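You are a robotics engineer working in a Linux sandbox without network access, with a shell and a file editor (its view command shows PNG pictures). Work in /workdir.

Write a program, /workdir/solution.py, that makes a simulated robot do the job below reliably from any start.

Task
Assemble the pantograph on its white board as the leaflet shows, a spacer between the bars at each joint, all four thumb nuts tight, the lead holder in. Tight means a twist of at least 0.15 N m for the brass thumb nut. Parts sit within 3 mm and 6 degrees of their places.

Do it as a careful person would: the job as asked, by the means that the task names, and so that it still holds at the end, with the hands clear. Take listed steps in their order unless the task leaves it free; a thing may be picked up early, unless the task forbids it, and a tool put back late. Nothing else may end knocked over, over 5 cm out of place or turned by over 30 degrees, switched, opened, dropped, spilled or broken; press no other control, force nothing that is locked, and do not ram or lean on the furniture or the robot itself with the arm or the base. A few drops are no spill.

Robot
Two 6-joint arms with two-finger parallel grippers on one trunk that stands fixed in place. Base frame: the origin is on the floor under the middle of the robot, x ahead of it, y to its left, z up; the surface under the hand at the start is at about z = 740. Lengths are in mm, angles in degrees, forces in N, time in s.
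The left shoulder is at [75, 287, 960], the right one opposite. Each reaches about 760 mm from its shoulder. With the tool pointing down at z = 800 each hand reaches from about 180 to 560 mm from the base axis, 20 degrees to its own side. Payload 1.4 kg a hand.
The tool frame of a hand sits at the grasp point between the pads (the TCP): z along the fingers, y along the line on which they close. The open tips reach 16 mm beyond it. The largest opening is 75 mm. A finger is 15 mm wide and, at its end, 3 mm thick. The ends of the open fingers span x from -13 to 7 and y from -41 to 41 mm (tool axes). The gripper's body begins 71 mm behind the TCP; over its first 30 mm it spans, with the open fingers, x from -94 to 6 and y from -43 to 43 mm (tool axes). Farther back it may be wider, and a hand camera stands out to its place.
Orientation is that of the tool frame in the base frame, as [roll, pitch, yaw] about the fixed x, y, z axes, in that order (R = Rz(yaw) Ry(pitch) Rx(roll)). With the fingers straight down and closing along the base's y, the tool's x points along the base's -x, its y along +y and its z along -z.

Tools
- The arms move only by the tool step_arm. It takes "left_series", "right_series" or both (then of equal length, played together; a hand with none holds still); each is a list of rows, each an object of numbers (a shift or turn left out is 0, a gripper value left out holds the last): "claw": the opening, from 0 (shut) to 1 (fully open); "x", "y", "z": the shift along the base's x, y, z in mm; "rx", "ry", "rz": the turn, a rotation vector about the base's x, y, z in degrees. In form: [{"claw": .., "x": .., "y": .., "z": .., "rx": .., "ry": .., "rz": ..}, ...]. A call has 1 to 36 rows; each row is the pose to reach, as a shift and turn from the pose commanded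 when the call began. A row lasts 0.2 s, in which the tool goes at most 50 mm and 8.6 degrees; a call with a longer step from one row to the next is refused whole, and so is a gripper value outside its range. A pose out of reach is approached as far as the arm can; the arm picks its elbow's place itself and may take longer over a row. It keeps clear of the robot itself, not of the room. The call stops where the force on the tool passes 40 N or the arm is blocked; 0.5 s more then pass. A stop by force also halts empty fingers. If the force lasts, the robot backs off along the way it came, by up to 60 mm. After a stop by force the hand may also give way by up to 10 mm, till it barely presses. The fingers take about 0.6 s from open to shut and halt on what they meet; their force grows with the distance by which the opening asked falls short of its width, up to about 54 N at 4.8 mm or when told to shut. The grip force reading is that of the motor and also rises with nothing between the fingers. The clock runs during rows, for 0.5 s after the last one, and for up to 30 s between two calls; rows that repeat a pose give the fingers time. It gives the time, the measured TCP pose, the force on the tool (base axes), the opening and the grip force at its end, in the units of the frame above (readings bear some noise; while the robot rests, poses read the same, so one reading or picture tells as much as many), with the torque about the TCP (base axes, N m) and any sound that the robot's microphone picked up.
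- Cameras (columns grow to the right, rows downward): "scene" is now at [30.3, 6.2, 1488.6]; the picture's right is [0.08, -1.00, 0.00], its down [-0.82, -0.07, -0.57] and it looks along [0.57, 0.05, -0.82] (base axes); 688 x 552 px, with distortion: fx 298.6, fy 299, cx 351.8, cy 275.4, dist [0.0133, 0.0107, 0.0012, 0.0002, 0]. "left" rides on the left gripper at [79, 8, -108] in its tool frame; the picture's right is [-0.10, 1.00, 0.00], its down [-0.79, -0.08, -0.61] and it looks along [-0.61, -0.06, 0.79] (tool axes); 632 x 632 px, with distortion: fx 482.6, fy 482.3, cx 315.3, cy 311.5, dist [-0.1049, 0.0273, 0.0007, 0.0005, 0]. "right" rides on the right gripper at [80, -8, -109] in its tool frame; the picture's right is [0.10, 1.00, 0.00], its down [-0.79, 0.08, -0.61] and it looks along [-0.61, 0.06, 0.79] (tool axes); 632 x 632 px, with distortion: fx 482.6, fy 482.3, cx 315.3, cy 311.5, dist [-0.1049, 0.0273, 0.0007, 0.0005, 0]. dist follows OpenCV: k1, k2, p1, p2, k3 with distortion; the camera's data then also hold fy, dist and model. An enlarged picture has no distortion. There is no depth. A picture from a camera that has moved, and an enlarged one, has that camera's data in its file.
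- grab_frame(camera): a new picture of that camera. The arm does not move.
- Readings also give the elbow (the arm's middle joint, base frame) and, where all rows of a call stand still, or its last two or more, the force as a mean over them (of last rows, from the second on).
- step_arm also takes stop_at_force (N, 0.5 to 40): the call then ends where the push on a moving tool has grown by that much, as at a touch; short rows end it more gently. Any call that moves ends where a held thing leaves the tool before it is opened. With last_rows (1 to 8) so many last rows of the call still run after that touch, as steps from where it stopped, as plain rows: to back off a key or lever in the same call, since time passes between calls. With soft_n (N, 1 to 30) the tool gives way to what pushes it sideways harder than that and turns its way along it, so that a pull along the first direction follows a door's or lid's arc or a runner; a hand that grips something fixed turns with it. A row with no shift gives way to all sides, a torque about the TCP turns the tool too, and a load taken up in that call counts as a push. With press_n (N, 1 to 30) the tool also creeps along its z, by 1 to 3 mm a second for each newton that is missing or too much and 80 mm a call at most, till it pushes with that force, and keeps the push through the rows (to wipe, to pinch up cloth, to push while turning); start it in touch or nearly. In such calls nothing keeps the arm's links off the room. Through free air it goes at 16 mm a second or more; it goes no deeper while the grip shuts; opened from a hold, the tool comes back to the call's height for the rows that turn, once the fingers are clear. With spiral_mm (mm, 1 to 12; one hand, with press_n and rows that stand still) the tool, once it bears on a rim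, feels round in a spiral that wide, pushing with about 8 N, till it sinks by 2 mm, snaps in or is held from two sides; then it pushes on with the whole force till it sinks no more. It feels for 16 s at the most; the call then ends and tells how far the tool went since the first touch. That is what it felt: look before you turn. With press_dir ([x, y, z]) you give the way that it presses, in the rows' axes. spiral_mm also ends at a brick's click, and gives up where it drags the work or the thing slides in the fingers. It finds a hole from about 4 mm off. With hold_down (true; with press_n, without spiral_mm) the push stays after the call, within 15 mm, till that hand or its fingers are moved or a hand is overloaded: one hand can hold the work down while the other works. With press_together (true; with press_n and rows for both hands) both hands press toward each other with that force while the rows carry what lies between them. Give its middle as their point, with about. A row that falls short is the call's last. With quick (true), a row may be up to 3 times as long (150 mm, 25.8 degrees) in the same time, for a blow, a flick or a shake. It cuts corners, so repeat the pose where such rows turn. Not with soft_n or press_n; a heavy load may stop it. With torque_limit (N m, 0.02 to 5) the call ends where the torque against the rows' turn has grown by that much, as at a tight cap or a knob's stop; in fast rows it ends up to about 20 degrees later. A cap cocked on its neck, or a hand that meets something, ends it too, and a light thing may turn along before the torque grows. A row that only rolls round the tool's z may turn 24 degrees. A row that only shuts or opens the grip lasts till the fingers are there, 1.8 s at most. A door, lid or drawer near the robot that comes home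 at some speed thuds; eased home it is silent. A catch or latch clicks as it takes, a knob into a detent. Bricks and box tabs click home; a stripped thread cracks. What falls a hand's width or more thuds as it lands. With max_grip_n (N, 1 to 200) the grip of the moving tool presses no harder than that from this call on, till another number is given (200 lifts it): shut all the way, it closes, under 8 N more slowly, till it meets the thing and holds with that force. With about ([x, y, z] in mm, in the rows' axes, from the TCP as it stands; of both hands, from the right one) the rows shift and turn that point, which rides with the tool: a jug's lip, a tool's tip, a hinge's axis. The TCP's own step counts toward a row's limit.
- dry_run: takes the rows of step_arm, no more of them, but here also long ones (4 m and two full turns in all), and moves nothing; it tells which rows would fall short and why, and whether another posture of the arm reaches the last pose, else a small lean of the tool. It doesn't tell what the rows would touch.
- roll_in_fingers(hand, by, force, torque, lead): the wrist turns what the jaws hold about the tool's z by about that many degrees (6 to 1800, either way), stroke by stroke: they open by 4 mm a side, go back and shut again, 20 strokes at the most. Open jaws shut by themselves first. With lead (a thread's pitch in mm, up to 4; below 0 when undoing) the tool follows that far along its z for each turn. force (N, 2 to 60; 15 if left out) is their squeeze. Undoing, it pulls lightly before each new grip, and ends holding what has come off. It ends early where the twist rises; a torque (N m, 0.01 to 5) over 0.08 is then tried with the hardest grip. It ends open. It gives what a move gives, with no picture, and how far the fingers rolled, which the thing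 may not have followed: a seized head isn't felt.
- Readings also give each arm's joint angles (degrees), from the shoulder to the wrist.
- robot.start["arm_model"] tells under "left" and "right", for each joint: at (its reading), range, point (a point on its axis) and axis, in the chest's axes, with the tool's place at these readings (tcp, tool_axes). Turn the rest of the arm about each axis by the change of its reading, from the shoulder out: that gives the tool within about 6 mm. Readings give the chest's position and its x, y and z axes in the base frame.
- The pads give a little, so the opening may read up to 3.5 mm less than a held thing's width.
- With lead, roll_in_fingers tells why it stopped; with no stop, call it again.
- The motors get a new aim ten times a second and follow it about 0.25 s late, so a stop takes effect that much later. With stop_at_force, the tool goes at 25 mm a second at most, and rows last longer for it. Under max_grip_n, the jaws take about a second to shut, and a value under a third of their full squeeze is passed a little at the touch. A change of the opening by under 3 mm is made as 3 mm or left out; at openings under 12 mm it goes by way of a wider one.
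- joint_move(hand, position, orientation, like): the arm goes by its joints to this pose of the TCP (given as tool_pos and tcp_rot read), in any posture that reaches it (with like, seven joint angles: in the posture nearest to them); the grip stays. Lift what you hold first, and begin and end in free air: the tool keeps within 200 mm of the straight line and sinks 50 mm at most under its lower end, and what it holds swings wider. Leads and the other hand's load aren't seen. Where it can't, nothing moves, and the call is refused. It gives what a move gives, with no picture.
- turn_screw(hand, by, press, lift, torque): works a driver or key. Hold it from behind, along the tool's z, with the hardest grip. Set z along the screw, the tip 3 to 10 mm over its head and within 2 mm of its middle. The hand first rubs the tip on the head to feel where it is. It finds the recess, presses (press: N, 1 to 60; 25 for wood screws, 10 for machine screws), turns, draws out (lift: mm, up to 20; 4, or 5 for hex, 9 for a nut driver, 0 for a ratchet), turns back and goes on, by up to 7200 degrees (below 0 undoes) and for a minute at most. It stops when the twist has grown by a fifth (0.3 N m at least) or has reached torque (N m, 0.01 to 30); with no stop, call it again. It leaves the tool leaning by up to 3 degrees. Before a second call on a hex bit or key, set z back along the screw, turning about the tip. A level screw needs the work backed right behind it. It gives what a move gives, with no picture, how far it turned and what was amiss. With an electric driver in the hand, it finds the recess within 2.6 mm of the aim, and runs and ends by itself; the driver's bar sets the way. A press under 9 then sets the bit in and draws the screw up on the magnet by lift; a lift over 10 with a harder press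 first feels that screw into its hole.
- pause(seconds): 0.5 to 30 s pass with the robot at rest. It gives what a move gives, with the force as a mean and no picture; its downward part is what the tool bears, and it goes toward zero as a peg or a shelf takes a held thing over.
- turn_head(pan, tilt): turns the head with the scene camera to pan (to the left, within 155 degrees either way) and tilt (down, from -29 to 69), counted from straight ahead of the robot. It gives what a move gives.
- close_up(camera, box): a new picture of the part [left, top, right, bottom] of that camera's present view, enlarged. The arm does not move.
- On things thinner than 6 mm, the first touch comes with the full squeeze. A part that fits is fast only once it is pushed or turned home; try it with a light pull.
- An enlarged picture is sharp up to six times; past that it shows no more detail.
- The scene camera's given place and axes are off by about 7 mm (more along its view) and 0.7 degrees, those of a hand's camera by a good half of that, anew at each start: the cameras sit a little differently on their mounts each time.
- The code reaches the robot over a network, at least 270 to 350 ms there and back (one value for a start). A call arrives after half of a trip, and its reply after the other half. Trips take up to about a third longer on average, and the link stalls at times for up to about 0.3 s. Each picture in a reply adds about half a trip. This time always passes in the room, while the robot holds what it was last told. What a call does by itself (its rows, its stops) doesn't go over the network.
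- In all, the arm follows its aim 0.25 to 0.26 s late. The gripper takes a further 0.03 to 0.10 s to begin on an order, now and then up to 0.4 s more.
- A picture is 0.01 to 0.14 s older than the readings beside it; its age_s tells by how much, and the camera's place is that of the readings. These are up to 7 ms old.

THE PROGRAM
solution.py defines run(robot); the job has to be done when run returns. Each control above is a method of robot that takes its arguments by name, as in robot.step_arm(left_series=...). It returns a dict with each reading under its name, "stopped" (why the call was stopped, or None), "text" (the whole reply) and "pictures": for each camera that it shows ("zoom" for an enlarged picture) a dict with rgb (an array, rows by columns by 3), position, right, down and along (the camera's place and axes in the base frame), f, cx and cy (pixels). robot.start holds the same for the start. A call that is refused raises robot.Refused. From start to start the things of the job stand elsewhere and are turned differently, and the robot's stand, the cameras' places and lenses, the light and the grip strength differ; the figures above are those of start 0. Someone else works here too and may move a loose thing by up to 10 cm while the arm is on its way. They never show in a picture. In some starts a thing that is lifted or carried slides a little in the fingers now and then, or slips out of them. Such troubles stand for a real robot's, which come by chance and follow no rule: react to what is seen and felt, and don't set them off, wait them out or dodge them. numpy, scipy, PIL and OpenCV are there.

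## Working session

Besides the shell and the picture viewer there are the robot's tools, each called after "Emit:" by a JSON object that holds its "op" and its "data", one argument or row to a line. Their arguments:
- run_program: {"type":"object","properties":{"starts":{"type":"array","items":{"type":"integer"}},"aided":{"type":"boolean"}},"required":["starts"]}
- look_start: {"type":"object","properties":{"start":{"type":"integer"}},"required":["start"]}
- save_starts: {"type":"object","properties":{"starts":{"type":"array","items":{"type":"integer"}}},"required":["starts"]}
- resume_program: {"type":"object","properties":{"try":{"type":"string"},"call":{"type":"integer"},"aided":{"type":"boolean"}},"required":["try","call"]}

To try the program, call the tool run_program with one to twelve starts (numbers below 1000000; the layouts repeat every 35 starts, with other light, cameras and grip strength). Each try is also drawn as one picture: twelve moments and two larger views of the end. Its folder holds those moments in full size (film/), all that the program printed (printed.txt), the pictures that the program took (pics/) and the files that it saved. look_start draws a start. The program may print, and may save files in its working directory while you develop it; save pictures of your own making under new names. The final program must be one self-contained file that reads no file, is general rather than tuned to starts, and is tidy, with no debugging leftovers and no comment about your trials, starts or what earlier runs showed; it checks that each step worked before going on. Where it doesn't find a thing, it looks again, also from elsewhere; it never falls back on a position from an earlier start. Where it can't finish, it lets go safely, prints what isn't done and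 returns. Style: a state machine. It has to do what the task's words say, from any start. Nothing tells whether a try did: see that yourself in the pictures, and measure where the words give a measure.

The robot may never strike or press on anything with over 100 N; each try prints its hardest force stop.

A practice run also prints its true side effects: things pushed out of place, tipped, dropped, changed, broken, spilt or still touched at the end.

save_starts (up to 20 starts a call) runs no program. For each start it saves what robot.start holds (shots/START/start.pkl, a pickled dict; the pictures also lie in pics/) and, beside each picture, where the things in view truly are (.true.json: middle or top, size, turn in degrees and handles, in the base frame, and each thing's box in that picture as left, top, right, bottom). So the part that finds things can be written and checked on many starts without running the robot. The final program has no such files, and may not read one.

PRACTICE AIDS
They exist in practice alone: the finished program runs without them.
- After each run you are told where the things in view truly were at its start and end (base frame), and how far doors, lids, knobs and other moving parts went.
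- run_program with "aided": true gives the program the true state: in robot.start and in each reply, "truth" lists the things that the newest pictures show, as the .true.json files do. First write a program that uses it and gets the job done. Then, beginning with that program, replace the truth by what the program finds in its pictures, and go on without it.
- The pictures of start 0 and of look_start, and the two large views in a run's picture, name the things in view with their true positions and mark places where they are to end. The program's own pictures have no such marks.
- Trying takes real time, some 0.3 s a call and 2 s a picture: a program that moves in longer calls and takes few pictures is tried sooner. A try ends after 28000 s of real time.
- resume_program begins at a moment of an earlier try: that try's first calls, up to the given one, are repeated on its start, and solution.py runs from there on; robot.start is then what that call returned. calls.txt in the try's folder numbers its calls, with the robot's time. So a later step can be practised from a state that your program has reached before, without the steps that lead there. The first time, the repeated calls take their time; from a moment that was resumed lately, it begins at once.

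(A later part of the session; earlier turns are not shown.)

```bash
cd /workdir/src; cat camera.py; cat sight.py
```

```text
# ---------------------------------------------------------------- pictures

@dataclass(eq=False)
class View:
    """A picture with its lens, the pose of its camera and what may be in the way in it."""
    rgb: np.ndarray
    camera: np.ndarray
    focal: np.ndarray
    centre: np.ndarray
    dist: np.ndarray
    covers: tuple = ()
    source: "View" = None

    @classmethod
    def of(cls, picture):
        u, _, v = np.linalg.svd(np.column_stack([picture["right"], picture["down"], picture["along"]]))
        return cls(np.asarray(picture["rgb"]), pose(u @ v, picture["position"]),
                   stack(picture["f"], picture.get("fy", picture["f"])), stack(picture["cx"], picture["cy"]),
                   np.asarray(picture.get("dist", np.zeros(5)), float))

    @property
    def eye(self):
        return self.camera[:3, 3]

    @property
    def size(self):
        return np.array(self.rgb.shape[1::-1])

    def tone(self):
        return np.log(cv2.GaussianBlur(self.rgb.astype(np.float32), (0, 0), 0.6) + 40.0)

    def project(self, points):
        local = apply(inv(self.camera), points)
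        x, y = (local[..., k] / np.maximum(local[..., 2], 1.0) for k in (0, 1))
        (k1, k2, p1, p2, _), r2 = self.dist, np.minimum(x * x + y * y, 2.5)
        gain = 1 + k1 * r2 + k2 * r2 * r2
        bent = stack(x * gain + 2 * p1 * x * y + p2 * (r2 + 2 * x * x), y * gain + p1 * (r2 + 2 * y * y) + 2 * p2 * x * y)
        return bent * self.focal + self.centre

    def scale(self, point):
        """Pixels to the millimetre at a point."""
        return self.focal[0] / max(apply(inv(self.camera), point)[2], 20.0)

    def shows(self, points, border=4):
        pixels, ahead = self.project(points), apply(inv(self.camera), points)[..., 2] > 30
        inside = ahead & ((pixels > border) & (pixels < self.size - 1 - border)).all(-1)
        return inside if self.source is None else inside & self.source.shows(points, border)

    def crop(self, point, span, scale):
        """The picture of a span round a point that a camera turned toward it would take."""
        along = unit(point - self.eye)
        right = unit(np.cross(self.camera[:3, 1], along))
        camera = pose(np.column_stack([right, np.cross(along, right), along]), self.eye)
        count, distance = int(span * scale), norm(point - self.eye)
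        steps = (np.arange(count) - (count - 1) / 2) / scale
        pixels = self.project(apply(camera, stack(steps[None], steps[:, None], distance)))
        rgb = cv2.GaussianBlur(self.rgb, (0, 0), max(0.4 * self.scale(point) / scale - 0.2, 0.1))
        return View(sample(rgb, pixels), camera, np.full(2, scale * distance), np.full(2, (count - 1) / 2),
                    np.zeros(5), self.covers, self)


def sample(image, pixels):
    """The image's values at any array of pixels."""
    listed = np.asarray(pixels, np.float32).reshape(-1, 2)
    padded = np.r_[listed, np.zeros((-len(listed) % 1024 or 1024, 2), np.float32)].reshape(-1, 1024, 2)
    values = cv2.remap(image, padded[..., 0], padded[..., 1], cv2.INTER_LINEAR, borderMode=cv2.BORDER_REPLICATE)
    return values.reshape(padded.size // 2, -1)[:len(listed)].reshape(pixels.shape[:-1] + image.shape[2:])


def take_picture(robot, camera, lens=None, point=None, span=None):
    """A new picture; given a point and the camera's whole view as lens, enlarged to a span round it."""
    if point is None:
        return View.of(robot.grab_frame(camera=camera)["pictures"][camera])
    half = np.clip(span * lens.scale(point) / lens.size[0], 1 / 6, 0.99) * lens.size / 2
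    centre = np.clip(lens.project(point), half, lens.size - half)
    box = [int(round(v)) for v in (*(centre - half), *(centre + half))]
    return View.of(robot.close_up(camera=camera, box=box)["pictures"]["zoom"])


# ---------------------------------------------------------------- fitting edges

def visible_edges(view, bodies, covers=(), spacing=4.0):
    """The bodies' edge points that the view shows, with their tangents and ways out."""
    found = []
    for body in bodies:
        stride = int(np.clip(spacing / view.scale(body.pose[:3, 3]) / Shape.STEP, 1, 24))
        points, tangents, outward = body.shape.outline(apply(inv(body.pose), view.eye), stride)
        found.append(np.stack([apply(body.pose, points), tangents @ body.pose[:3, :3].T, outward @ body.pose[:3, :3].T]))
    edges = np.concatenate(found, 1)
    edges = edges[:, view.shows(edges[0])]
    return edges[:, ~hidden(edges[0], view.eye, [*bodies, *covers, *view.covers])]


def edge_normals(view, points, tangents):
    pixels = view.project(points)
    return pixels, unit(view.project(points + 0.2 * tangents) - pixels)[..., ::-1] * [-1, 1]


def gradient_products(tone, blur):
    """The structure tensor of the colours, scaled so that a step reads about its height squared."""
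    soft, gain = cv2.GaussianBlur(tone, (0, 0), blur), 2.5 * math.hypot(blur, 1.0) / 8
    gx, gy = cv2.Sobel(soft, cv2.CV_32F, 1, 0) * gain, cv2.Sobel(soft, cv2.CV_32F, 0, 1) * gain
    return np.dstack([(gx * gx).mean(2), (gx * gy).mean(2), (gy * gy).mean(2)])


def edge_strength(products, normals):
    """Between 0 and 1: how clearly edges with those normals run there."""
    (xx, xy, yy), (nx, ny) = np.moveaxis(products, -1, 0), np.moveaxis(normals.astype(np.float32), -1, 0)
    across = np.maximum(xx * nx * nx + 2 * xy * nx * ny + yy * ny * ny, 0)
    height, share = np.sqrt(across), across / (xx + yy + 1e-5)
    return height / (height + 0.08) * share * share * share


def nearest_edges(view, pixels, normals, reach):
    """For each point the offset along its normal to the likeliest edge, and that edge's height."""
    steps = np.arange(-reach - 2, reach + 3.0)
    line, along = pixels[:, None] + steps[:, None] * normals[:, None], normals[:, None, ::-1] * [1, -1]
    profile = np.mean([sample(view.tone, line + k * along) for k in range(-2, 3)], 0)
    slope = np.sqrt(((profile[:, 2:] - profile[:, :-2]) ** 2).mean(2))
    before, middle, after = slope[:, :-2], slope[:, 1:-1], slope[:, 2:]
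    height = middle * ((middle >= before) & (middle > after))
    best = np.arange(len(pixels)), (height / (height + 0.1) * np.exp(-0.7 * (steps[2:-2] / reach) ** 2)).argmax(1)
    shift = 0.5 * (before[best] - after[best]) / (before[best] - 2 * middle[best] + after[best] - 1e-9)
    return steps[2:-2][best[1]] + np.clip(shift, -0.5, 0.5), height[best]


@dataclass
class Fit:
    motion: np.ndarray
    vector: np.ndarray
    spread: np.ndarray
    support: float
    count: int


def fit_edges(shots, frame, sigma, start=np.zeros(6), reaches=(8, 6, 4, 3, 2, 2), covers=()):
    """Moves bodies together till their edges lie on those in the pictures.

    A shot is a view and the bodies in it; sigma is the expected size of the motion along and
    about the axes of the frame. The support is the share of edge points that found an edge.
    """
    vector, prior = np.array(start, float), np.diag(np.asarray(sigma, float) ** -2)
    for reach in reaches:
        motion = twist(frame, vector)
        nudges, rows = twist(frame, vector + 0.02 * np.eye(6)) @ inv(motion), []
        for view, bodies in shots:
            points, tangents, _ = visible_edges(view, moved(bodies, motion), covers)
            pixels, normals = edge_normals(view, points, tangents)
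            slopes = ((view.project(apply(nudges, points)) - pixels) * normals).sum(-1) / 0.02
            rows.append(np.column_stack([*slopes, *nearest_edges(view, pixels, normals, reach)]))
        J, miss, height = np.split(np.concatenate(rows), [6, 7], 1)
        if len(J) < 10:
            return Fit(motion, vector, np.asarray(sigma, float), 0.0, len(J))
        step = np.zeros((6, 1))
        for tolerance in np.geomspace(reach * 0.6, max(0.6, reach * 0.25), 5):
            weight = height ** 2 / (height ** 2 + 0.04 ** 2) / (1 + ((miss - J @ step) / tolerance) ** 2) ** 2
            information = J.T @ (J * weight) + prior
            step = np.linalg.solve(information, J.T @ (weight * miss) - prior @ vector[:, None])
        vector = vector + step[:, 0]
    support = float(np.mean((np.abs(miss - J @ step) < 1.2) & (height > 0.025)))
    return Fit(twist(frame, vector), vector, np.sqrt(np.diag(np.linalg.inv(information))), support, len(J))


def search_edges(view, bodies, frame, vectors, blur, covers=()):
    """The edge strength that the bodies gather under each of many trial motions."""
    points, tangents, _ = visible_edges(view, bodies, covers)
    if len(points) < 10:
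        return np.zeros(len(vectors))
    chosen = np.linspace(0, len(points) - 1, min(len(points), 160)).astype(int)
    products, scores = gradient_products(view.tone, blur), []
    for motions in np.array_split(twist(frame, vectors), len(vectors) // 1500 + 1):
        trial = apply(motions, points[chosen])
        pixels, normals = edge_normals(view, trial, apply(pose(motions[:, :3, :3]), tangents[chosen]))
        scores.append((edge_strength(sample(products, pixels), normals) * view.shows(trial)).mean(1))
    return np.concatenate(scores)


def align(shots, frame, sigma, vectors, blur=2.0, tries=2, covers=(), **options):
    """The best fit from the most promising of the trial motions."""
    scores = sum(search_edges(view, bodies, frame, vectors, blur, covers) for view, bodies in shots)
    steps, fits = [np.diff(np.unique(values)).min(initial=np.inf) for values in vectors.T], []
    for _ in range(min(tries, len(vectors))):
        start = vectors[scores.argmax()]
        fits.append(fit_edges(shots, frame, sigma, start, covers=covers, **options))
        scores[(np.abs(vectors - start) < 1.5 * np.array(steps)).all(1)] = -1.0
    return max(fits, key=lambda fit: fit.support)
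# ---------------------------------------------------------------- close looks from a hand

def refit(view, bodies, frame, sigma, vectors, covers=()):
    """Aligns bodies from trial motions that lie about a millimetre apart, whatever the view's enlargement."""
    scale = view.scale(frame[:3, 3])
    reaches = np.round(np.geomspace(max(1.3 * scale, 6), 2, 7)).astype(int)
    return align([(view, bodies)], frame, sigma, vectors, max(1.5, 0.5 * scale), 3, covers, reaches=reaches)


def calibrate(scene, arm):
    """Learns an arm's errors from views of the board in various postures."""
    postures = ((0, 20, 110, 0, 5), (-50, -60, 60, 35, 15), (-50, -30, 60, -40, -10), (-10, 0, 55, 0, 35),
                (40, 40, 60, -30, 20), (40, 0, 70, 30, 25), (20, 60, 70, 70, 0), (20, 60, 70, -70, 0))
    arm.samples, steps = [], np.arange(25)
    for x, y, z, yaw, pitch in postures:
        point, rough = apply(scene.board, [x, y * arm.side, z]), len(arm.samples) < 2
        inward = turn(2, arm.bearing(point)) @ -EX
        trials = pose(tool_rot(arm.bearing(point) + yaw, np.minimum(pitch + 2.5 * steps, 44)), point + 8 * steps[:, None] * inward)
        arm.travel(trials[(arm.margin(trials) > 10).argmax()], scene.skyline(), margin=40.0 if rough else 16.0)
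        if arm.mount is arm.told_mount:
            arm.find_mount()
            arm.grip(FULL_OPENING)
        view = arm.look()
        vectors = grid((22, 2), (22, 2), (8, 8), 0, 0, (6, 2)) if rough else grid((10, 1), (10, 1), 0, 0, 0, (2, 1))
        fit = align([(view, scene.assembly())], pose(view.camera[:3, :3], arm.pose[:3, 3]), [9, 9, 9, 5, 5, 5], vectors,
                    3.0 if rough else 2.0, 4, scene.bodies(), reaches=(14, 10, 8, 6, 4, 3, 2, 2))
        log(arm.hand, "sight", difference(inv(fit.motion) @ arm.pose, arm.pose), fit.spread, fit.support, fit.count)  # DEV
        overlay(view, moved(scene.assembly(), fit.motion))  # DEV
        if fit.support > 0.5:
            arm.learn(inv(fit.motion) @ arm.pose, 2 * fit.spread)
            view.camera = inv(fit.motion) @ view.camera
            scene.note_grey(arm.hand, view)
    log(arm.hand, "error", arm.error, scene.greys)  # DEV
    if len(arm.samples) < 5:
        arm.samples = []
        raise Trouble(f"the {arm.hand} camera did not find the board often enough")


def sight_loose(scene, arm, part):
    """The pose in which the hand sees a loose part near its known place, or None."""
    kind, frame = part.kind, pose(p=part.centre)
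    leans = np.abs(tilt(part.pose) - tilt(kind.level)[:, None]).min() > 5
    view, step = arm.look(part.centre, kind.span + 30), min(6.0, 120 / kind.span)
    fit = refit(view, [part.body], frame, [6, 6, 2, 8, 8, 8] if leans else [6, 6, 2, 0.3, 0.3, 8],
                grid((10, 1), (10, 1), 0, 0, 0, (3 * step, step)), scene.bodies(part))
    log("loose", kind.name, fit.vector, fit.support, fit.count, versus(fit.motion @ part.pose, kind))  # DEV
    overlay(view, moved([part.body], fit.motion), scene.bodies(part))  # DEV
    return fit.motion @ part.pose if fit.support > 0.55 else None


def sight_load(arm, kind, view=None):
    """Measures how the part lies between the fingers."""
    view, step = view or arm.look(apply(arm.carried.pose, kind.centre), kind.span + 20), min(4.0, 240 / kind.span)
    fit = refit(view, [arm.carried], arm.pose @ pose(p=11 * EZ), [4, 2, 4, 4, 10, 4], grid((7, 1), (1, 1), (7, 1), 0, (12, step), 0))
    log("load", kind.name, fit.vector, fit.support, fit.count, versus(fit.motion @ arm.carried.pose, kind))  # DEV
    overlay(view, moved([arm.carried], fit.motion))  # DEV
    if fit.support < 0.4:
        raise Trouble(f"the {kind.name} is not to be seen between the fingers")
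    arm.load.pose = inv(arm.pose) @ fit.motion @ arm.carried.pose


def sight_board(scene, arm):
    """The pose in which the hand sees the board, and that view. The scene follows if the board has shifted."""
    view, covers = arm.look(), scene.bodies() + ([arm.carried] if arm.load else [])
    fit = refit(view, scene.assembly(), pose(p=stack(*arm.pose[:2, 3], BOARD_TOP)), [4, 4, 2, 0.3, 0.3, 1.5],
                grid((8, 1), (8, 1), 0, 0, 0, (2, 0.5)), covers)
    log("board", fit.vector, fit.support, fit.count)  # DEV
    overlay(view, moved(scene.assembly(), fit.motion), covers)  # DEV
    if fit.support < 0.45:
        raise Trouble("the board is not where it was")
    seen = fit.motion @ scene.board
    scene.move_board(seen)
    return seen, view


def sight_seat(scene, arm, kind, seat):
    """Measures the held part, and the pose of its seat (given on the board) by the board and by what bears it."""
    board, view = sight_board(scene, arm)
    seat, mounted = board @ seat, moved(scene.assembly()[1:], board @ inv(scene.board))
    if kind.long:
        sight_load(arm, kind, view)
        return seat
    view = arm.look(apply(arm.carried.pose, kind.centre * [0, 0, 0.3]), 1.3 * kind.span + 20)
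    sight_load(arm, kind, view)
    bearers = [body for body in mounted if norm((body.pose - seat)[:2, 3]) < 5][:1]
    if bearers:
        fit = fit_edges([(view, bearers)], seat, [0.5, 0.5, 0.2, 0.01, 0.01, 1], reaches=(10, 7, 5, 3, 2), covers=[arm.carried, *mounted])
        log("bearer", fit.vector, fit.support, fit.count)  # DEV
        overlay(view, moved(bearers, fit.motion), [arm.carried, *mounted], name="b")  # DEV
        if fit.support > 0.5 and norm(fit.vector[:2]) < 2:
            return shifted(seat, (fit.motion @ seat - seat)[:3, 3])
    return seat


def sight_mounted(scene, arm, part):
    """The pose in which the hand sees a part at or above its seat, or None."""
    view = arm.look(part.centre + 4 * EZ, part.kind.span + 30)
    vectors = grid((1, 1), (1, 1), (9, 1), 0, (6, 1) if part.kind.long else 0, 0) + [0, 0, 7, 0, 0, 0]
    fit = refit(view, [part.body], part.pose, [1, 1, 8, 3, 4, 2], vectors, scene.bodies(part))
    log("mounted", part.kind.name, fit.vector, fit.support, fit.count, versus(fit.motion @ part.pose, part.kind))  # DEV
    overlay(view, moved([part.body], fit.motion), scene.bodies(part))  # DEV
    return fit.motion @ part.pose if fit.support > 0.45 else None
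```

```bash
cd /workdir/src; cat arm.py planner.py
```

```text
# ---------------------------------------------------------------- the arms

# How an arm differs from its readings: its base's pose, its joints' zeros, their sag under load, its tool's pose.
ERROR_MEAN = np.r_[0, 0, 0, 0, -1.4, 0, np.zeros(6), 0, 0.04, 0.1, 0.2, 0.2, 0, np.zeros(6)]
ERROR_SIGMA = np.r_[9, 9, 5, 0.7, 0.7, 1, 1, 1.5, 1.5, 3, 3, 4, 1e-3, 0.04, 0.1, 0.3, 0.4, 1e-3, 1, 1, 1, 0.4, 0.4, 0.4]


class Dropped(Trouble):
    """The part is no longer between the fingers."""


class Arm:
    """One arm. All poses given to it and by it are true ones; it learns how they differ from its readings."""

    def __init__(self, robot, hand):
        self.robot, self.hand, self.side = robot, hand, SIDE[hand]
        self.note(robot.start)
        self.aim, self.lens = self.read, View.of(robot.start["pictures"][hand])
        self.told_mount = self.mount = inv(self.read) @ self.lens.camera
        self.error, self.samples, self.parked = ERROR_MEAN, [], False
        self.load = None

    # Its model.

    def ends(self, error):
        return twist(pose(p=ARM_BASE[self.hand]), error[:6]), twist(pose(), error[18:])

    def actual(self, q, error):
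        base, tool = self.ends(error)
        return base @ forward(self.hand, q + error[6:12] + error[12:18] * gravity_loads(self.hand, q)) @ tool

    def joints(self, T):
        base, tool = self.ends(self.error)
        q = bent = inverse(self.hand, inv(base) @ T @ inv(tool)) - self.error[6:12]
        for _ in range(2):
            q = bent - self.error[12:18] * gravity_loads(self.hand, q)
        return q

    def margin(self, T):
        """How many degrees its joints have to spare at a pose; below 0 it is out of reach."""
        q = self.joints(T)
        return np.minimum(q - JOINT_LOW, JOINT_HIGH - q).min(-1)

    def bearing(self, point):
        return heading(point - ARM_BASE[self.hand])

    @property
    def pose(self):
        return self.actual(inverse(self.hand, self.read), self.error)

    @property
    def target(self):
        return self.actual(inverse(self.hand, self.aim), self.error)

    @property
    def carried(self):
        return Body(self.load.shape, self.pose @ self.load.pose)

    def learn(self, measured, spread):
        """Adds a measurement of its present pose to the calibration and solves that anew."""
        self.samples.append((inverse(self.hand, self.read), measured, 1 / np.hypot([0.8, 0.8, 0.45, 0.14, 0.14, 0.14], spread)))
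        q, true, weight = map(np.array, zip(*self.samples))
        prior = np.diag(ERROR_SIGMA ** -2.0)
        for _ in range(3):
            here = self.actual(q, self.error)
            miss = difference(true, here)
            trust = weight / np.sqrt(1 + norm(miss * weight)[:, None] ** 2 / 30) if len(q) > 4 else weight
            J = np.column_stack([(difference(self.actual(q, self.error + nudge), here) * trust).ravel() / 0.01
                                 for nudge in 0.01 * np.eye(len(prior))])
            self.error = self.error + np.linalg.solve(J.T @ J + prior, J.T @ (miss * trust).ravel() - prior @ (self.error - ERROR_MEAN))

    # Its motions.

    def note(self, reply):
        roll, pitch, yaw = reply[self.hand + "_tcp_rot"]
        self.read = pose(turn(2, yaw) @ turn(1, pitch) @ turn(0, roll), reply[self.hand + "_tool_pos"])
        self.gap = reply[self.hand + "_finger_gap"]

    def play(self, poses, gap=None, **options):
        """Runs poses as rows. Returns whether a torque limit ended them; any other stop is a trouble."""
        pending = list(forward(self.hand, np.clip(self.joints(np.array(poses)), JOINT_LOW, JOINT_HIGH)))
        longest = np.array([45.0, 8.3]) * (3 if options.get("quick") else 1)
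        claw = {} if gap is None else {"claw": min(gap / FULL_OPENING, 1.0)}
        self.parked = False
        while pending:
            rows, last = [], self.aim
            while pending and len(rows) < 36:
                change = difference(pending[0], last)
                count = math.ceil(max(norm(change.reshape(2, 3)) / longest))
                last = displaced(last, change / count) if count > 1 else pending.pop(0)
                rows.append(dict(zip(("x", "y", "z", "rx", "ry", "rz"), difference(last, self.aim).tolist()), **claw))
            reply = self.robot.step_arm(**{self.hand + "_series": rows}, **options)
            self.note(reply)
            stopped = reply["stopped"]
            self.aim = self.read if stopped or "out of reach" in reply["text"] else last
            if stopped and "torque" in stopped:
                return True
            if stopped and "left the tool" in stopped:
                raise Dropped("the part slipped out of the fingers")
            if stopped:
                raise Trouble(f"the {self.hand} arm was stopped: {stopped}")
        return False

    def follow(self, path, speed, gap=None):
        """Goes along a path at up to that many millimetres a second, easing in and out."""
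        steps = difference(path[1:], path[:-1])
        marks = np.r_[0, np.cumsum(np.maximum(norm(steps[:, :3]) / (0.2 * speed), norm(steps[:, 3:]) / 7.0) + 1e-6)]
        count = math.ceil(marks[-1]) + (2 if marks[-1] > 2 else 0)
        pace = np.minimum(np.minimum(np.arange(1, count + 1), np.arange(count, 0, -1)), 3)
        places = np.interp(marks[-1] * np.cumsum(pace) / pace.sum(), marks, np.arange(len(marks)))
        index = np.minimum(places.astype(int), len(steps) - 1)
        self.play([*displaced(path[index], steps[index] * (places - index)[:, None]), path[-1]], gap)

    def move(self, T, speed=70.0, gap=None):
        self.follow(np.array([self.target, T]), speed, gap)

    def lift(self, height, speed=70.0):
        self.move(raised(self.target, height), speed)

    def grip(self, gap):
        self.play([self.target], gap)

    def settle(self, T, tolerance, points=np.zeros((1, 3))):
        """Goes to a pose and corrects its aim till points on the tool lie within a tolerance of their places."""
        self.move(T)
        for _ in range(6):
            miss = apply(self.pose, points) - apply(T, points)
            if norm(miss[:, :2]).max() < tolerance and abs(miss[:, 2].mean()) < 1.5:
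                break
            log("   settle", difference(self.pose, T))  # DEV
            self.play([displaced(self.target, -0.7 * np.clip(difference(self.pose, T), -4, 4))] * 2)
        log("   settled", difference(self.pose, T), "lag", difference(self.read, self.aim))  # DEV

    def travel(self, T, relief, gap=None, margin=14.0):
        """Goes by its joints to a pose, or so far above it that the gripper and its load clear the relief."""
        start, end = self.joints(self.target), np.clip(self.joints(T), JOINT_LOW, JOINT_HIGH)
        path = self.actual(np.linspace(start, end, 50), self.error)
        points = [points for points, _ in gripper_points(round(max(self.gap, gap or 0)))]
        points += [apply(self.load.pose, self.load.shape.skin)] if self.load else []
        heights = path[:, 2, 3] + margin - relief.clearance(path, np.concatenate(points), 20)
        heights = np.maximum(heights, np.linspace(path[0, 2, 3], path[-1, 2, 3], 50))
        path[:, 2, 3] = np.minimum(np.maximum.accumulate(heights), np.maximum.accumulate(heights[::-1])[::-1])
        self.follow(np.r_[self.target[None], path], 150.0, gap)

    def park(self, relief):
        """Goes out to its own side, clear of the other arm and of the head's view."""
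        if not self.parked:
            self.travel(pose(tool_rot(62 * self.side, 10), [180, 525 * self.side, 975]), relief)
            self.parked = True

    # Its camera.

    def look(self, point=None, span=None):
        """A picture from the hand's camera, enlarged to a span round a point if one is given."""
        self.lens.camera = self.pose @ self.mount
        view = take_picture(self.robot, self.hand, self.lens, point, span)
        self.read = view.camera @ inv(self.told_mount)
        view.camera, view.covers = self.pose @ self.mount, [Body(finger_solids(round(self.gap)), self.pose, 1.0)]
        return view

    def find_mount(self):
        """Measures where the camera sits from its view of the fingertips at two openings."""
        shots = []
        for gap in (FULL_OPENING, 20.0):
            self.play([self.target] * 4, gap)
            view = self.look(apply(self.pose, [5, 0, 3]), gap + 50)
            view.camera, view.covers = self.told_mount, ()
            shots.append((view, [Body(finger_outline(self.gap), pose())]))
        fit = align(shots, pose(self.told_mount[:3, :3], [FINGER_NEAR, 0, 10]), [5, 5, 5, 0.4, 0.4, 0.4],
                    grid((9, 0.5), (9, 0.5), (9, 2.25), 0, 0, 0), 2.5)
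        log(self.hand, "mount", fit.vector, fit.support, fit.count)  # DEV
        for k, (view, bodies) in enumerate(shots):  # DEV
            overlay(view, moved(bodies, fit.motion), name=f"mount{k}")  # DEV
        if fit.support < 0.5:
            raise Trouble(f"the {self.hand} fingertips are not to be seen")
        self.mount = inv(fit.motion) @ self.told_mount
# ---------------------------------------------------------------- planning

def effort(arm, tools, widths, relief, lift=40.0, sink=0.0):
    """How awkward each tool pose is for an arm that opens and shuts on a width there; infinite where it can't.

    The arm has to reach the pose and a lift above it; the fingertips may lie a sink too deep.
    """
    lean, roll = 180 - tilt(tools), np.abs(tools[..., 2, 1])
    cost, widths = 0.7 * (lean / 45) ** 2 + (roll / 0.3) ** 2, np.broadcast_to(widths, lean.shape)
    able = (lean < 58) & (roll < 0.62) & (norm(tools[..., :3, 3] - ARM_BASE[arm.hand]) < 750)
    for height in (0.0, lift):
        margin = arm.margin(raised(tools[able], height))
        cost[able] += (0.5 if height else 3.0) * np.exp(-margin.clip(0) / 7)
        able[able] = margin > (0 if height else 3)
    for width in np.unique(widths[able]):
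        wrist, body, tips = gripper_points(width + PLAY)
        both = np.r_[tips[0], gripper_points(width)[2][0]]
        for (points, reach), least in ((wrist, 5.0), (body, 2.5), ((both, 1), -sink)):
            chosen = able & (widths == width)
            room = relief.clearance(tools[chosen], points, reach) - least
            cost[chosen] += 1.5 * np.exp(-room.clip(0) / 3) * (least > 0)
            able[chosen] = room > 0
        chosen = able & (widths == width)
        cost[chosen] += 1.5 * (relief.clearance(tools[chosen], both, 4) < -sink)
    return np.where(able, cost, np.inf)


def resting_places(scene, part, count):
    """Up to that many poses in which a part lies level and safe, spread evenly over the free surfaces."""
    kind, mats = part.kind, np.array([T[:2, 3] for T in scene.mats.values()])
    low = np.array([scene.front + 25, mats[:, 1].min() - 120, 0, 0])
    high = np.array([scene.leaflet[0, 3] - 30, mats[:, 1].max() + 120, 360, len(kind.rests)])
    x, y, yaw, rest = (low + (high - low) * Halton(4, scramble=False).random(12 * count)).T
    R = turn(2, yaw) @ kind.rests[rest.astype(int)]
    poses, skin = pose(R, stack(x, y, 0) - R @ kind.centre), kind.shape.skin[::3]
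    ground, others = scene.ground(), Relief([other.body for other in scene.known(part)], 0.0)
    poses = raised(poses, -ground.clearance(poses, skin, 5))
    points, base = apply(poses, skin), apply(poses, kind.centre + grid(*((half, half / 3) for half in np.minimum(kind.reach, 30) + 4)))
    level = points[..., 2].min(1)
    safe = (ground.height(base).min(1) > level - 0.2) & (level < BOARD_TOP + 0.1) & (points[..., 0].min(1) > scene.front + 12)
    return poses[safe & (others.clearance(poses, skin, 10) > 0)][:count]


class Route:
    """The cheapest way to take a part to its goal, if need be by laying it down to change the grasp or the arm."""

    RELAY, GOOD = 4.0, 10.0

    def __init__(self, scene, arms, part, goal):
        self.scene, self.arms, self.part, self.goal = scene, arms, part, goal
        self.relief, self.grasps = scene.relief(part), part.kind.grasps
        self.places, self.onward, self.searches = np.zeros((0, 4, 4)), np.zeros(0), [250, 1000, 3000]
        self.holding = 1.5 * self.efforts(self.seats()).min(0)

    def seats(self):
        """The poses in which the part may be let go at its goal."""
        turns = self.part.kind.turns
        return self.scene.board @ self.goal.seat @ flat(0, 0, self.goal.drop, np.arange(turns) * 360 / turns)

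    def efforts(self, poses):
        """The effort by pose of the part, arm and grasp."""
        tools, widths = np.array([grasp.tool for grasp in self.grasps]), [grasp.width for grasp in self.grasps]
        chunks = np.array_split(poses, len(poses) // 100 + 1)
        table = [np.stack([effort(arm, chunk[:, None] @ tools, widths, self.relief) for arm in self.arms], 1) for chunk in chunks]
        return np.concatenate(table) + [grasp.cost / 2 for grasp in self.grasps]

    def widen(self):
        """Takes more resting places into account."""
        self.places = resting_places(self.scene, self.part, self.searches.pop(0))
        table = self.efforts(self.places)
        for _ in range(3):
            self.onward = self.RELAY + (table + self.holding).min((1, 2))
            self.holding = np.minimum(self.holding, (table + self.onward[:, None, None]).min(0, initial=np.inf))

    def pick(self, search=True):
        """The cost of the way from where the part lies, and the arm and the grasp to begin it with."""
        here = self.efforts(self.part.pose[None])[0]
        while search and self.searches and np.isfinite(here).any() and (here + self.holding).min() > self.GOOD:
            self.widen()
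        a, g = np.unravel_index((here + self.holding).argmin(), here.shape)
        return here[a, g] + self.holding[a, g], self.arms[a], self.grasps[g]

    def place(self, arm, width):
        """The pose to take the part to as the arm holds it, and whether that is its goal."""
        while True:
            seats, tool = self.seats(), inv(arm.load.pose)
            costs = np.r_[1.5 * effort(arm, seats @ tool, width, self.relief, sink=1.5),
                          effort(arm, self.places @ tool, width, self.relief, sink=3.0) + self.onward]
            if np.isfinite(costs).any():
                return np.r_[seats, self.places][costs.argmin()], costs.argmin() < len(seats)
            if not self.searches:
                raise Trouble("there is no place for the part as it is held")
            self.widen()


def plan_strokes(scene, arms, nut, busy):
    """The arm and the tool poses, clockwise round a nut, that give the longest strokes."""
    seated, relief, best = scene.board @ nut.goal.seat, scene.relief(nut), (0, None, None)
    for arm, grasp in itertools.product(arms, grasps(NUT_WIDTH, NUT.centre, [0], floor=3.0)):
        tools = flat(*seated[:3, 3], arm.bearing(seated[:3, 3]) + np.arange(120, -121, -4.0)) @ grasp.tool
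        costs = effort(arm, tools, grasp.width, relief, lift=8.0)
        for able, run in itertools.groupby(range(len(tools)), lambda k: np.isfinite(costs[k])):
            run = list(run)
            merit = able and min(len(run), 50) * (1.3 if arm is busy else 1.0) / (4 + costs[run].mean())
            if len(run) > 4 and merit > best[0]:
                best = merit, arm, inv(seated) @ tools[run]
    if best[1] is None:
        raise Trouble("neither arm can turn the nut")
    return best[1:]
```

```bash
cd /workdir/src; cat job.py
```

```text
# ---------------------------------------------------------------- the job

class State(Enum):
    SURVEY = auto()
    CALIBRATE = auto()
    CHOOSE = auto()
    SEEK = auto()
    FETCH = auto()
    LAY_DOWN = auto()
    INSERT = auto()
    CHECK = auto()
    TIGHTEN = auto()
    RECOVER = auto()
    FINISH = auto()
    DONE = auto()


class Job:
    """The state machine. Each state is the method of its name, which returns the next state."""

    PATIENCE = 14
    NUDGES = ((0, 0), (0, 0), (1.2, 0), (-1.2, 0), (0, 1), (0, -1), (2.3, 0), (-2.3, 0), (1.2, 1), (-1.2, -1), (1.2, -1), (-1.2, 1))

    def __init__(self, robot):
        self.robot, self.scene, self.arms = robot, Scene(robot), [Arm(robot, hand) for hand in SIDE]
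        self.state, self.arm, self.troubles = State.SURVEY, self.arms[0], 0
        self.route = self.grasp = self.origin = self.destination = None

    def run(self):
        while self.state is not State.DONE:
            checkpoint(self)  # DEV
            try:
                self.state = getattr(self, self.state.name.lower())()
            except (Trouble, self.robot.Refused) as trouble:
                print(f"{self.state.name.lower()}: {trouble}")
                log("TROUBLE", self.state.name, trouble)  # DEV
                self.troubles += 1
                self.state = State.RECOVER if self.troubles < self.PATIENCE + 3 else State.DONE
        for goal in self.open_goals():
            print(f"not done: {goal.name}")

    def open_goals(self):
        done = [part.goal for part in self.scene.parts if part.kind is not NUT or part.tight]
        return [goal for goal in GOALS if goal not in done]

    def use(self, arm):
        """Makes room for an arm, or for the head's view."""
        for other in self.arms:
            if other is not arm:
                other.park(self.scene.skyline())
        self.arm = arm or self.arm

    def clear(self):
        """Lifts the hand in use over everything."""
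        self.arm.travel(self.arm.target, self.scene.skyline())

    def let_go(self):
        self.arm.load = None
        self.arm.grip(self.grasp.width + PLAY)

    # The states.

    def survey(self):
        self.use(None)
        if self.scene.board is None:
            self.robot.turn_head(pan=(0, 8, -8)[self.troubles % 3], tilt=(56, 50)[self.troubles % 2])
        self.scene.survey()
        return State.CHOOSE if all(arm.samples for arm in self.arms) else State.CALIBRATE

    def calibrate(self):
        for arm in self.arms:
            self.use(arm)
            calibrate(self.scene, arm)
        self.use(None)
        if norm(difference(self.scene.find_board(self.scene.overview()), self.scene.board)) > 2:
            self.arm.samples = []
            raise Trouble("the board has been moved")
        return State.CHOOSE

    def choose(self):
        goal = next(iter(self.open_goals()), None)
        if goal is None:
            return State.FINISH
        if any(part.goal is goal for part in self.scene.parts):
            return State.TIGHTEN
        parts = self.scene.loose(goal.kind)
        routes = [Route(self.scene, self.arms, part, goal) for part in parts if part.pose is not None]
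        for self.route in sorted(routes, key=lambda route: route.pick(search=False)[0] + route.part.failures):
            if np.isfinite(self.route.pick()[0]):
                return State.FETCH
        if len(routes) < len(parts):
            return State.SEEK
        raise Trouble(f"there is no way to take a {goal.kind.name} to its place")

    def seek(self):
        """Looks over the table from the hands for parts that the head does not see."""
        scene, kind = self.scene, self.open_goals()[0].kind
        middle, missing = np.mean([T[:3, 3] for T in scene.mats.values()], 0), len(scene.missing())
        for y, x in itertools.product((-300, -120, -470, 60, 240, 420), (90, -70)):
            point = middle + [x, y, 0]
            arm = min(self.arms, key=lambda arm: norm(point - ARM_BASE[arm.hand]))
            bearing, steps = arm.bearing(point) + 25 * (self.troubles % 3 - 1), np.arange(20)
            trials = flat(*point, bearing) @ pose(tool_rot(0, 2.0 * steps), stack(-50 - 8 * steps, 0, 130))
            self.use(arm)
            arm.travel(trials[(arm.margin(trials) > 5).argmax()], scene.skyline(), FULL_OPENING)
            view = arm.look()
            scene.note_grey(arm.hand, view)
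            scene.discover([view], arm.hand, kind)
            overlay(view, scene.bodies())  # DEV
            if len(scene.missing()) < missing:
                return State.CHOOSE
        raise Trouble(f"a {kind.name} is not to be found")

    def fetch(self):
        scene, route, part = self.scene, self.route, self.route.part
        cost, arm, self.grasp = route.pick()
        log("FETCH", route.goal.name, arm.hand, "cost", cost, "at", part.centre, "lean", 180 - tilt(part.pose @ self.grasp.tool), "width", self.grasp.width)  # DEV
        if np.isinf(cost):
            return State.CHOOSE
        self.use(arm)
        arm.travel(part.pose @ self.grasp.tool, scene.skyline(), self.grasp.width + PLAY)
        seen = sight_loose(scene, arm, part)
        if seen is None or (norm(difference(seen, part.pose).reshape(2, 3)) > [7, 12]).any():
            return self.lost(part, seen)
        tool = seen @ self.grasp.tool
        arm.move(raised(tool, arm.target[2, 3] - tool[2, 3]))
        arm.settle(tool, 1.3)
        if route.relief.clearance(part.pose @ self.grasp.tool, *gripper_points(self.grasp.width)[2]) < 2.0 and part.kind.size[2] < 5:
            arm.lift(-3.5, 10.0)
            arm.lift(arm.pose[2, 3] - arm.target[2, 3] + 1.0)
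        self.origin = arm.target
        arm.grip(0.0)
        log("gripped", arm.gap, difference(arm.pose, tool))  # DEV
        if not max(self.grasp.width - 4.5, 1.5) < arm.gap < self.grasp.width + 3.5:
            part.failures += 1
            self.let_go()
            raise Trouble(f"the fingers missed the {part.kind.name}")
        arm.load, part.pose = Body(part.kind.shape, inv(shifted(tool, (arm.pose - tool)[:3, 3] @ (IDENTITY - np.outer(tool[:3, 1], tool[:3, 1])))) @ seen), None
        self.clear()
        sight_load(arm, part.kind)
        self.destination, is_goal = route.place(arm, self.grasp.width)
        return State.INSERT if is_goal else State.LAY_DOWN

    def lost(self, part, seen):
        """Deals with a part that is not as it was thought to lie."""
        scene, arm = self.scene, self.arm
        part.failures += 1
        scene.doubted.append(part.body)
        part.pose = seen
        if seen is None:
            arm.travel(raised(arm.target, 60), scene.skyline(), FULL_OPENING)
            scene.discover([arm.look()], arm.hand, part.kind)
        if part.pose is None or part.failures > 3:
            raise Trouble(f"the {part.kind.name} is not where it was")
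        return State.CHOOSE

    def lay_down(self):
        arm, part = self.arm, self.route.part
        log("LAY", apply(self.destination, part.kind.centre), tilt(self.destination), heading(self.destination[:3, 0]))  # DEV
        arm.travel(self.destination @ inv(arm.load.pose), self.scene.skyline())
        sight_load(arm, part.kind)
        tool = self.destination @ inv(arm.load.pose)
        arm.move(raised(tool, arm.target[2, 3] - tool[2, 3]))
        arm.move(raised(tool, 6.0))
        arm.lift(-9.0, 15.0)
        arm.lift(max(arm.pose[2, 3] - arm.target[2, 3], 0.0))
        self.let_go()
        part.pose = self.destination
        self.clear()
        return State.FETCH

    def insert(self):
        """Lowers the part onto its seat in steps; where it meets something, it backs off, looks and tries beside."""
        scene, arm, goal = self.scene, self.arm, self.route.goal
        place = raised(inv(scene.board) @ self.destination, -goal.drop)
        ends = stack([-1, 1], 0, 0) * (goal.kind.reach[0] - 12)
        log("INSERT", goal.name, "lean", 180 - tilt(self.destination @ inv(arm.load.pose)))  # DEV
        arm.travel(raised(self.destination, goal.depth - goal.drop) @ inv(arm.load.pose), scene.skyline())
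        height = goal.depth + 3.0
        if arm.carried.pose[2, 3] > self.destination[2, 3] + goal.depth + 25:
            arm.move(raised(sight_seat(scene, arm, goal.kind, place), height + 5) @ inv(arm.load.pose))
        for nudge in self.NUDGES:
            seat = sight_seat(scene, arm, goal.kind, place)
            tool = shifted(seat, turn(2, arm.bearing(seat[:3, 3])) @ [*nudge, height]) @ inv(arm.load.pose)
            arm.settle(tool, 0.55, apply(arm.load.pose, ends))
            while height > goal.drop:
                lower = max(min(height, goal.depth) - 6.5, goal.drop)
                press = 3.0 if lower == goal.drop else 0.0
                arm.lift(lower - press - height, 15.0)
                if goal.kind.long:
                    sight_load(arm, goal.kind)
                over = (apply(arm.carried.pose, ends) - apply(seat, ends))[:, 2].max() - lower
                log("  step", nudge, lower, "over", over, "off", difference(arm.carried.pose, seat), status(arm))  # DEV
                if over > 2.6:
                    arm.lift(height - lower + press)
                    break
                height = lower
            else:
                arm.lift(max(arm.pose[2, 3] - arm.target[2, 3], 0.0))
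                self.let_go()
                self.route.part.pose, self.route.part.goal = raised(scene.board @ goal.seat, goal.drop * (goal.kind is NUT)), goal
                self.clear()
                return State.CHECK
        self.route.part.failures += 1
        raise Trouble(f"the {goal.kind.name} does not go in")

    def check(self):
        """Makes sure that the part just let go sits in its place."""
        scene, arm, part = self.scene, self.arm, self.route.part
        for attempt in range(2):
            if attempt:
                arm.travel(raised(arm.target, 30), scene.skyline(), FULL_OPENING)
            board = sight_board(scene, arm)[0] if attempt else scene.board
            seen = sight_mounted(scene, arm, part)
            seen = None if seen is None else scene.board @ inv(board) @ seen
            if seen is not None and part.fits(seen):
                self.troubles = 0
                return State.CHOOSE
        part.goal, part.pose = None, seen
        part.failures += 1
        raise Trouble(f"the {part.kind.name} does not sit in its place")

    def tighten(self):
        """Runs a nut down stroke by stroke till it binds, then twists it slowly till it holds twice."""
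        scene, nut = self.scene, next(part for part in self.scene.parts if part.kind is NUT and part.goal and not part.tight)
        arm, stroke = plan_strokes(scene, self.arms, nut, self.arm)
        log("TIGHTEN", nut.goal.name, arm.hand, len(stroke), 180 - tilt(stroke[0]))  # DEV
        self.use(arm)
        arm.travel(nut.pose @ stroke[len(stroke) // 2], scene.skyline(), NUT_WIDTH + PLAY)
        seat = sight_board(scene, arm)[0] @ nut.goal.seat
        height, at, held = np.clip(nut.pose[2, 3] - seat[2, 3], 0, nut.goal.drop), len(stroke) // 2, 0
        arm.move(raised(seat, height) @ stroke[at])
        binding, turned = False, 0.0
        while held < 2:
            begin = max(len(stroke) // 2 - 6, 0) if binding else 0
            back = np.linspace(at, begin, abs(at - begin) // 4 + 2).round().astype(int)
            arm.play(raised(seat, height) @ stroke[[*back, begin]], quick=True)
            arm.grip(0.0)
            if abs(arm.gap - NUT_WIDTH + 1.5) > 3:
                raise Trouble("the fingers missed the nut")
            rows = stroke[begin:begin + 13] if binding else stroke[begin::2]
            rows = np.stack([rows, flat(0, 0, 0, -2.0) @ rows], 1).reshape(-1, 4, 4)[:-1] if binding else rows
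            start = arm.pose
            stopped = arm.play(raised(seat, height - (2.5 if binding else 1.0)) @ rows, torque_limit=0.18 if binding else 0.1)
            angle = -(heading((arm.pose @ inv(start))[:3, 0]) - 20) % 360 - 20
            log("  stroke", angle, stopped, "height", height, status(arm))  # DEV
            arm.grip(NUT_WIDTH + PLAY - 2)
            at, turned = int(np.clip(begin + angle / 4, 0, len(stroke) - 1)), turned + angle
            height, held = max(height - angle / 360, 0.0), held + 1 if stopped and binding and (angle < 14 or not held) else 0
            nut.pose, binding = raised(scene.board @ nut.goal.seat, height), stopped
            if turned > 9 * 360:
                raise Trouble("the nut turns without binding")
        nut.pose = scene.board @ nut.goal.seat
        self.clear()
        seen = sight_mounted(scene, arm, nut)
        if seen is None or not nut.fits(seen):
            raise Trouble("the nut binds above its seat")
        nut.tight, self.troubles = True, 0
        return State.CHOOSE

    def recover(self):
        """Frees the hand, putting back what it still holds, and then looks at the scene anew."""
        arm = self.arm
        if arm.load and arm.gap > 1.5:
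            self.clear()
            arm.travel(self.origin, self.scene.skyline())
            arm.move(self.origin, 40.0)
        if arm.load:
            self.let_go()
        elif arm.gap < NUT_WIDTH + 3 and not arm.parked:
            arm.grip(arm.gap + PLAY)
        return State.SURVEY if self.troubles < self.PATIENCE else State.FINISH

    def finish(self):
        self.use(None)
        return State.DONE


def run(robot):
    robot = spy(robot)  # DEV
    return resume(robot).run()  # DEV
    Job(robot).run()
```

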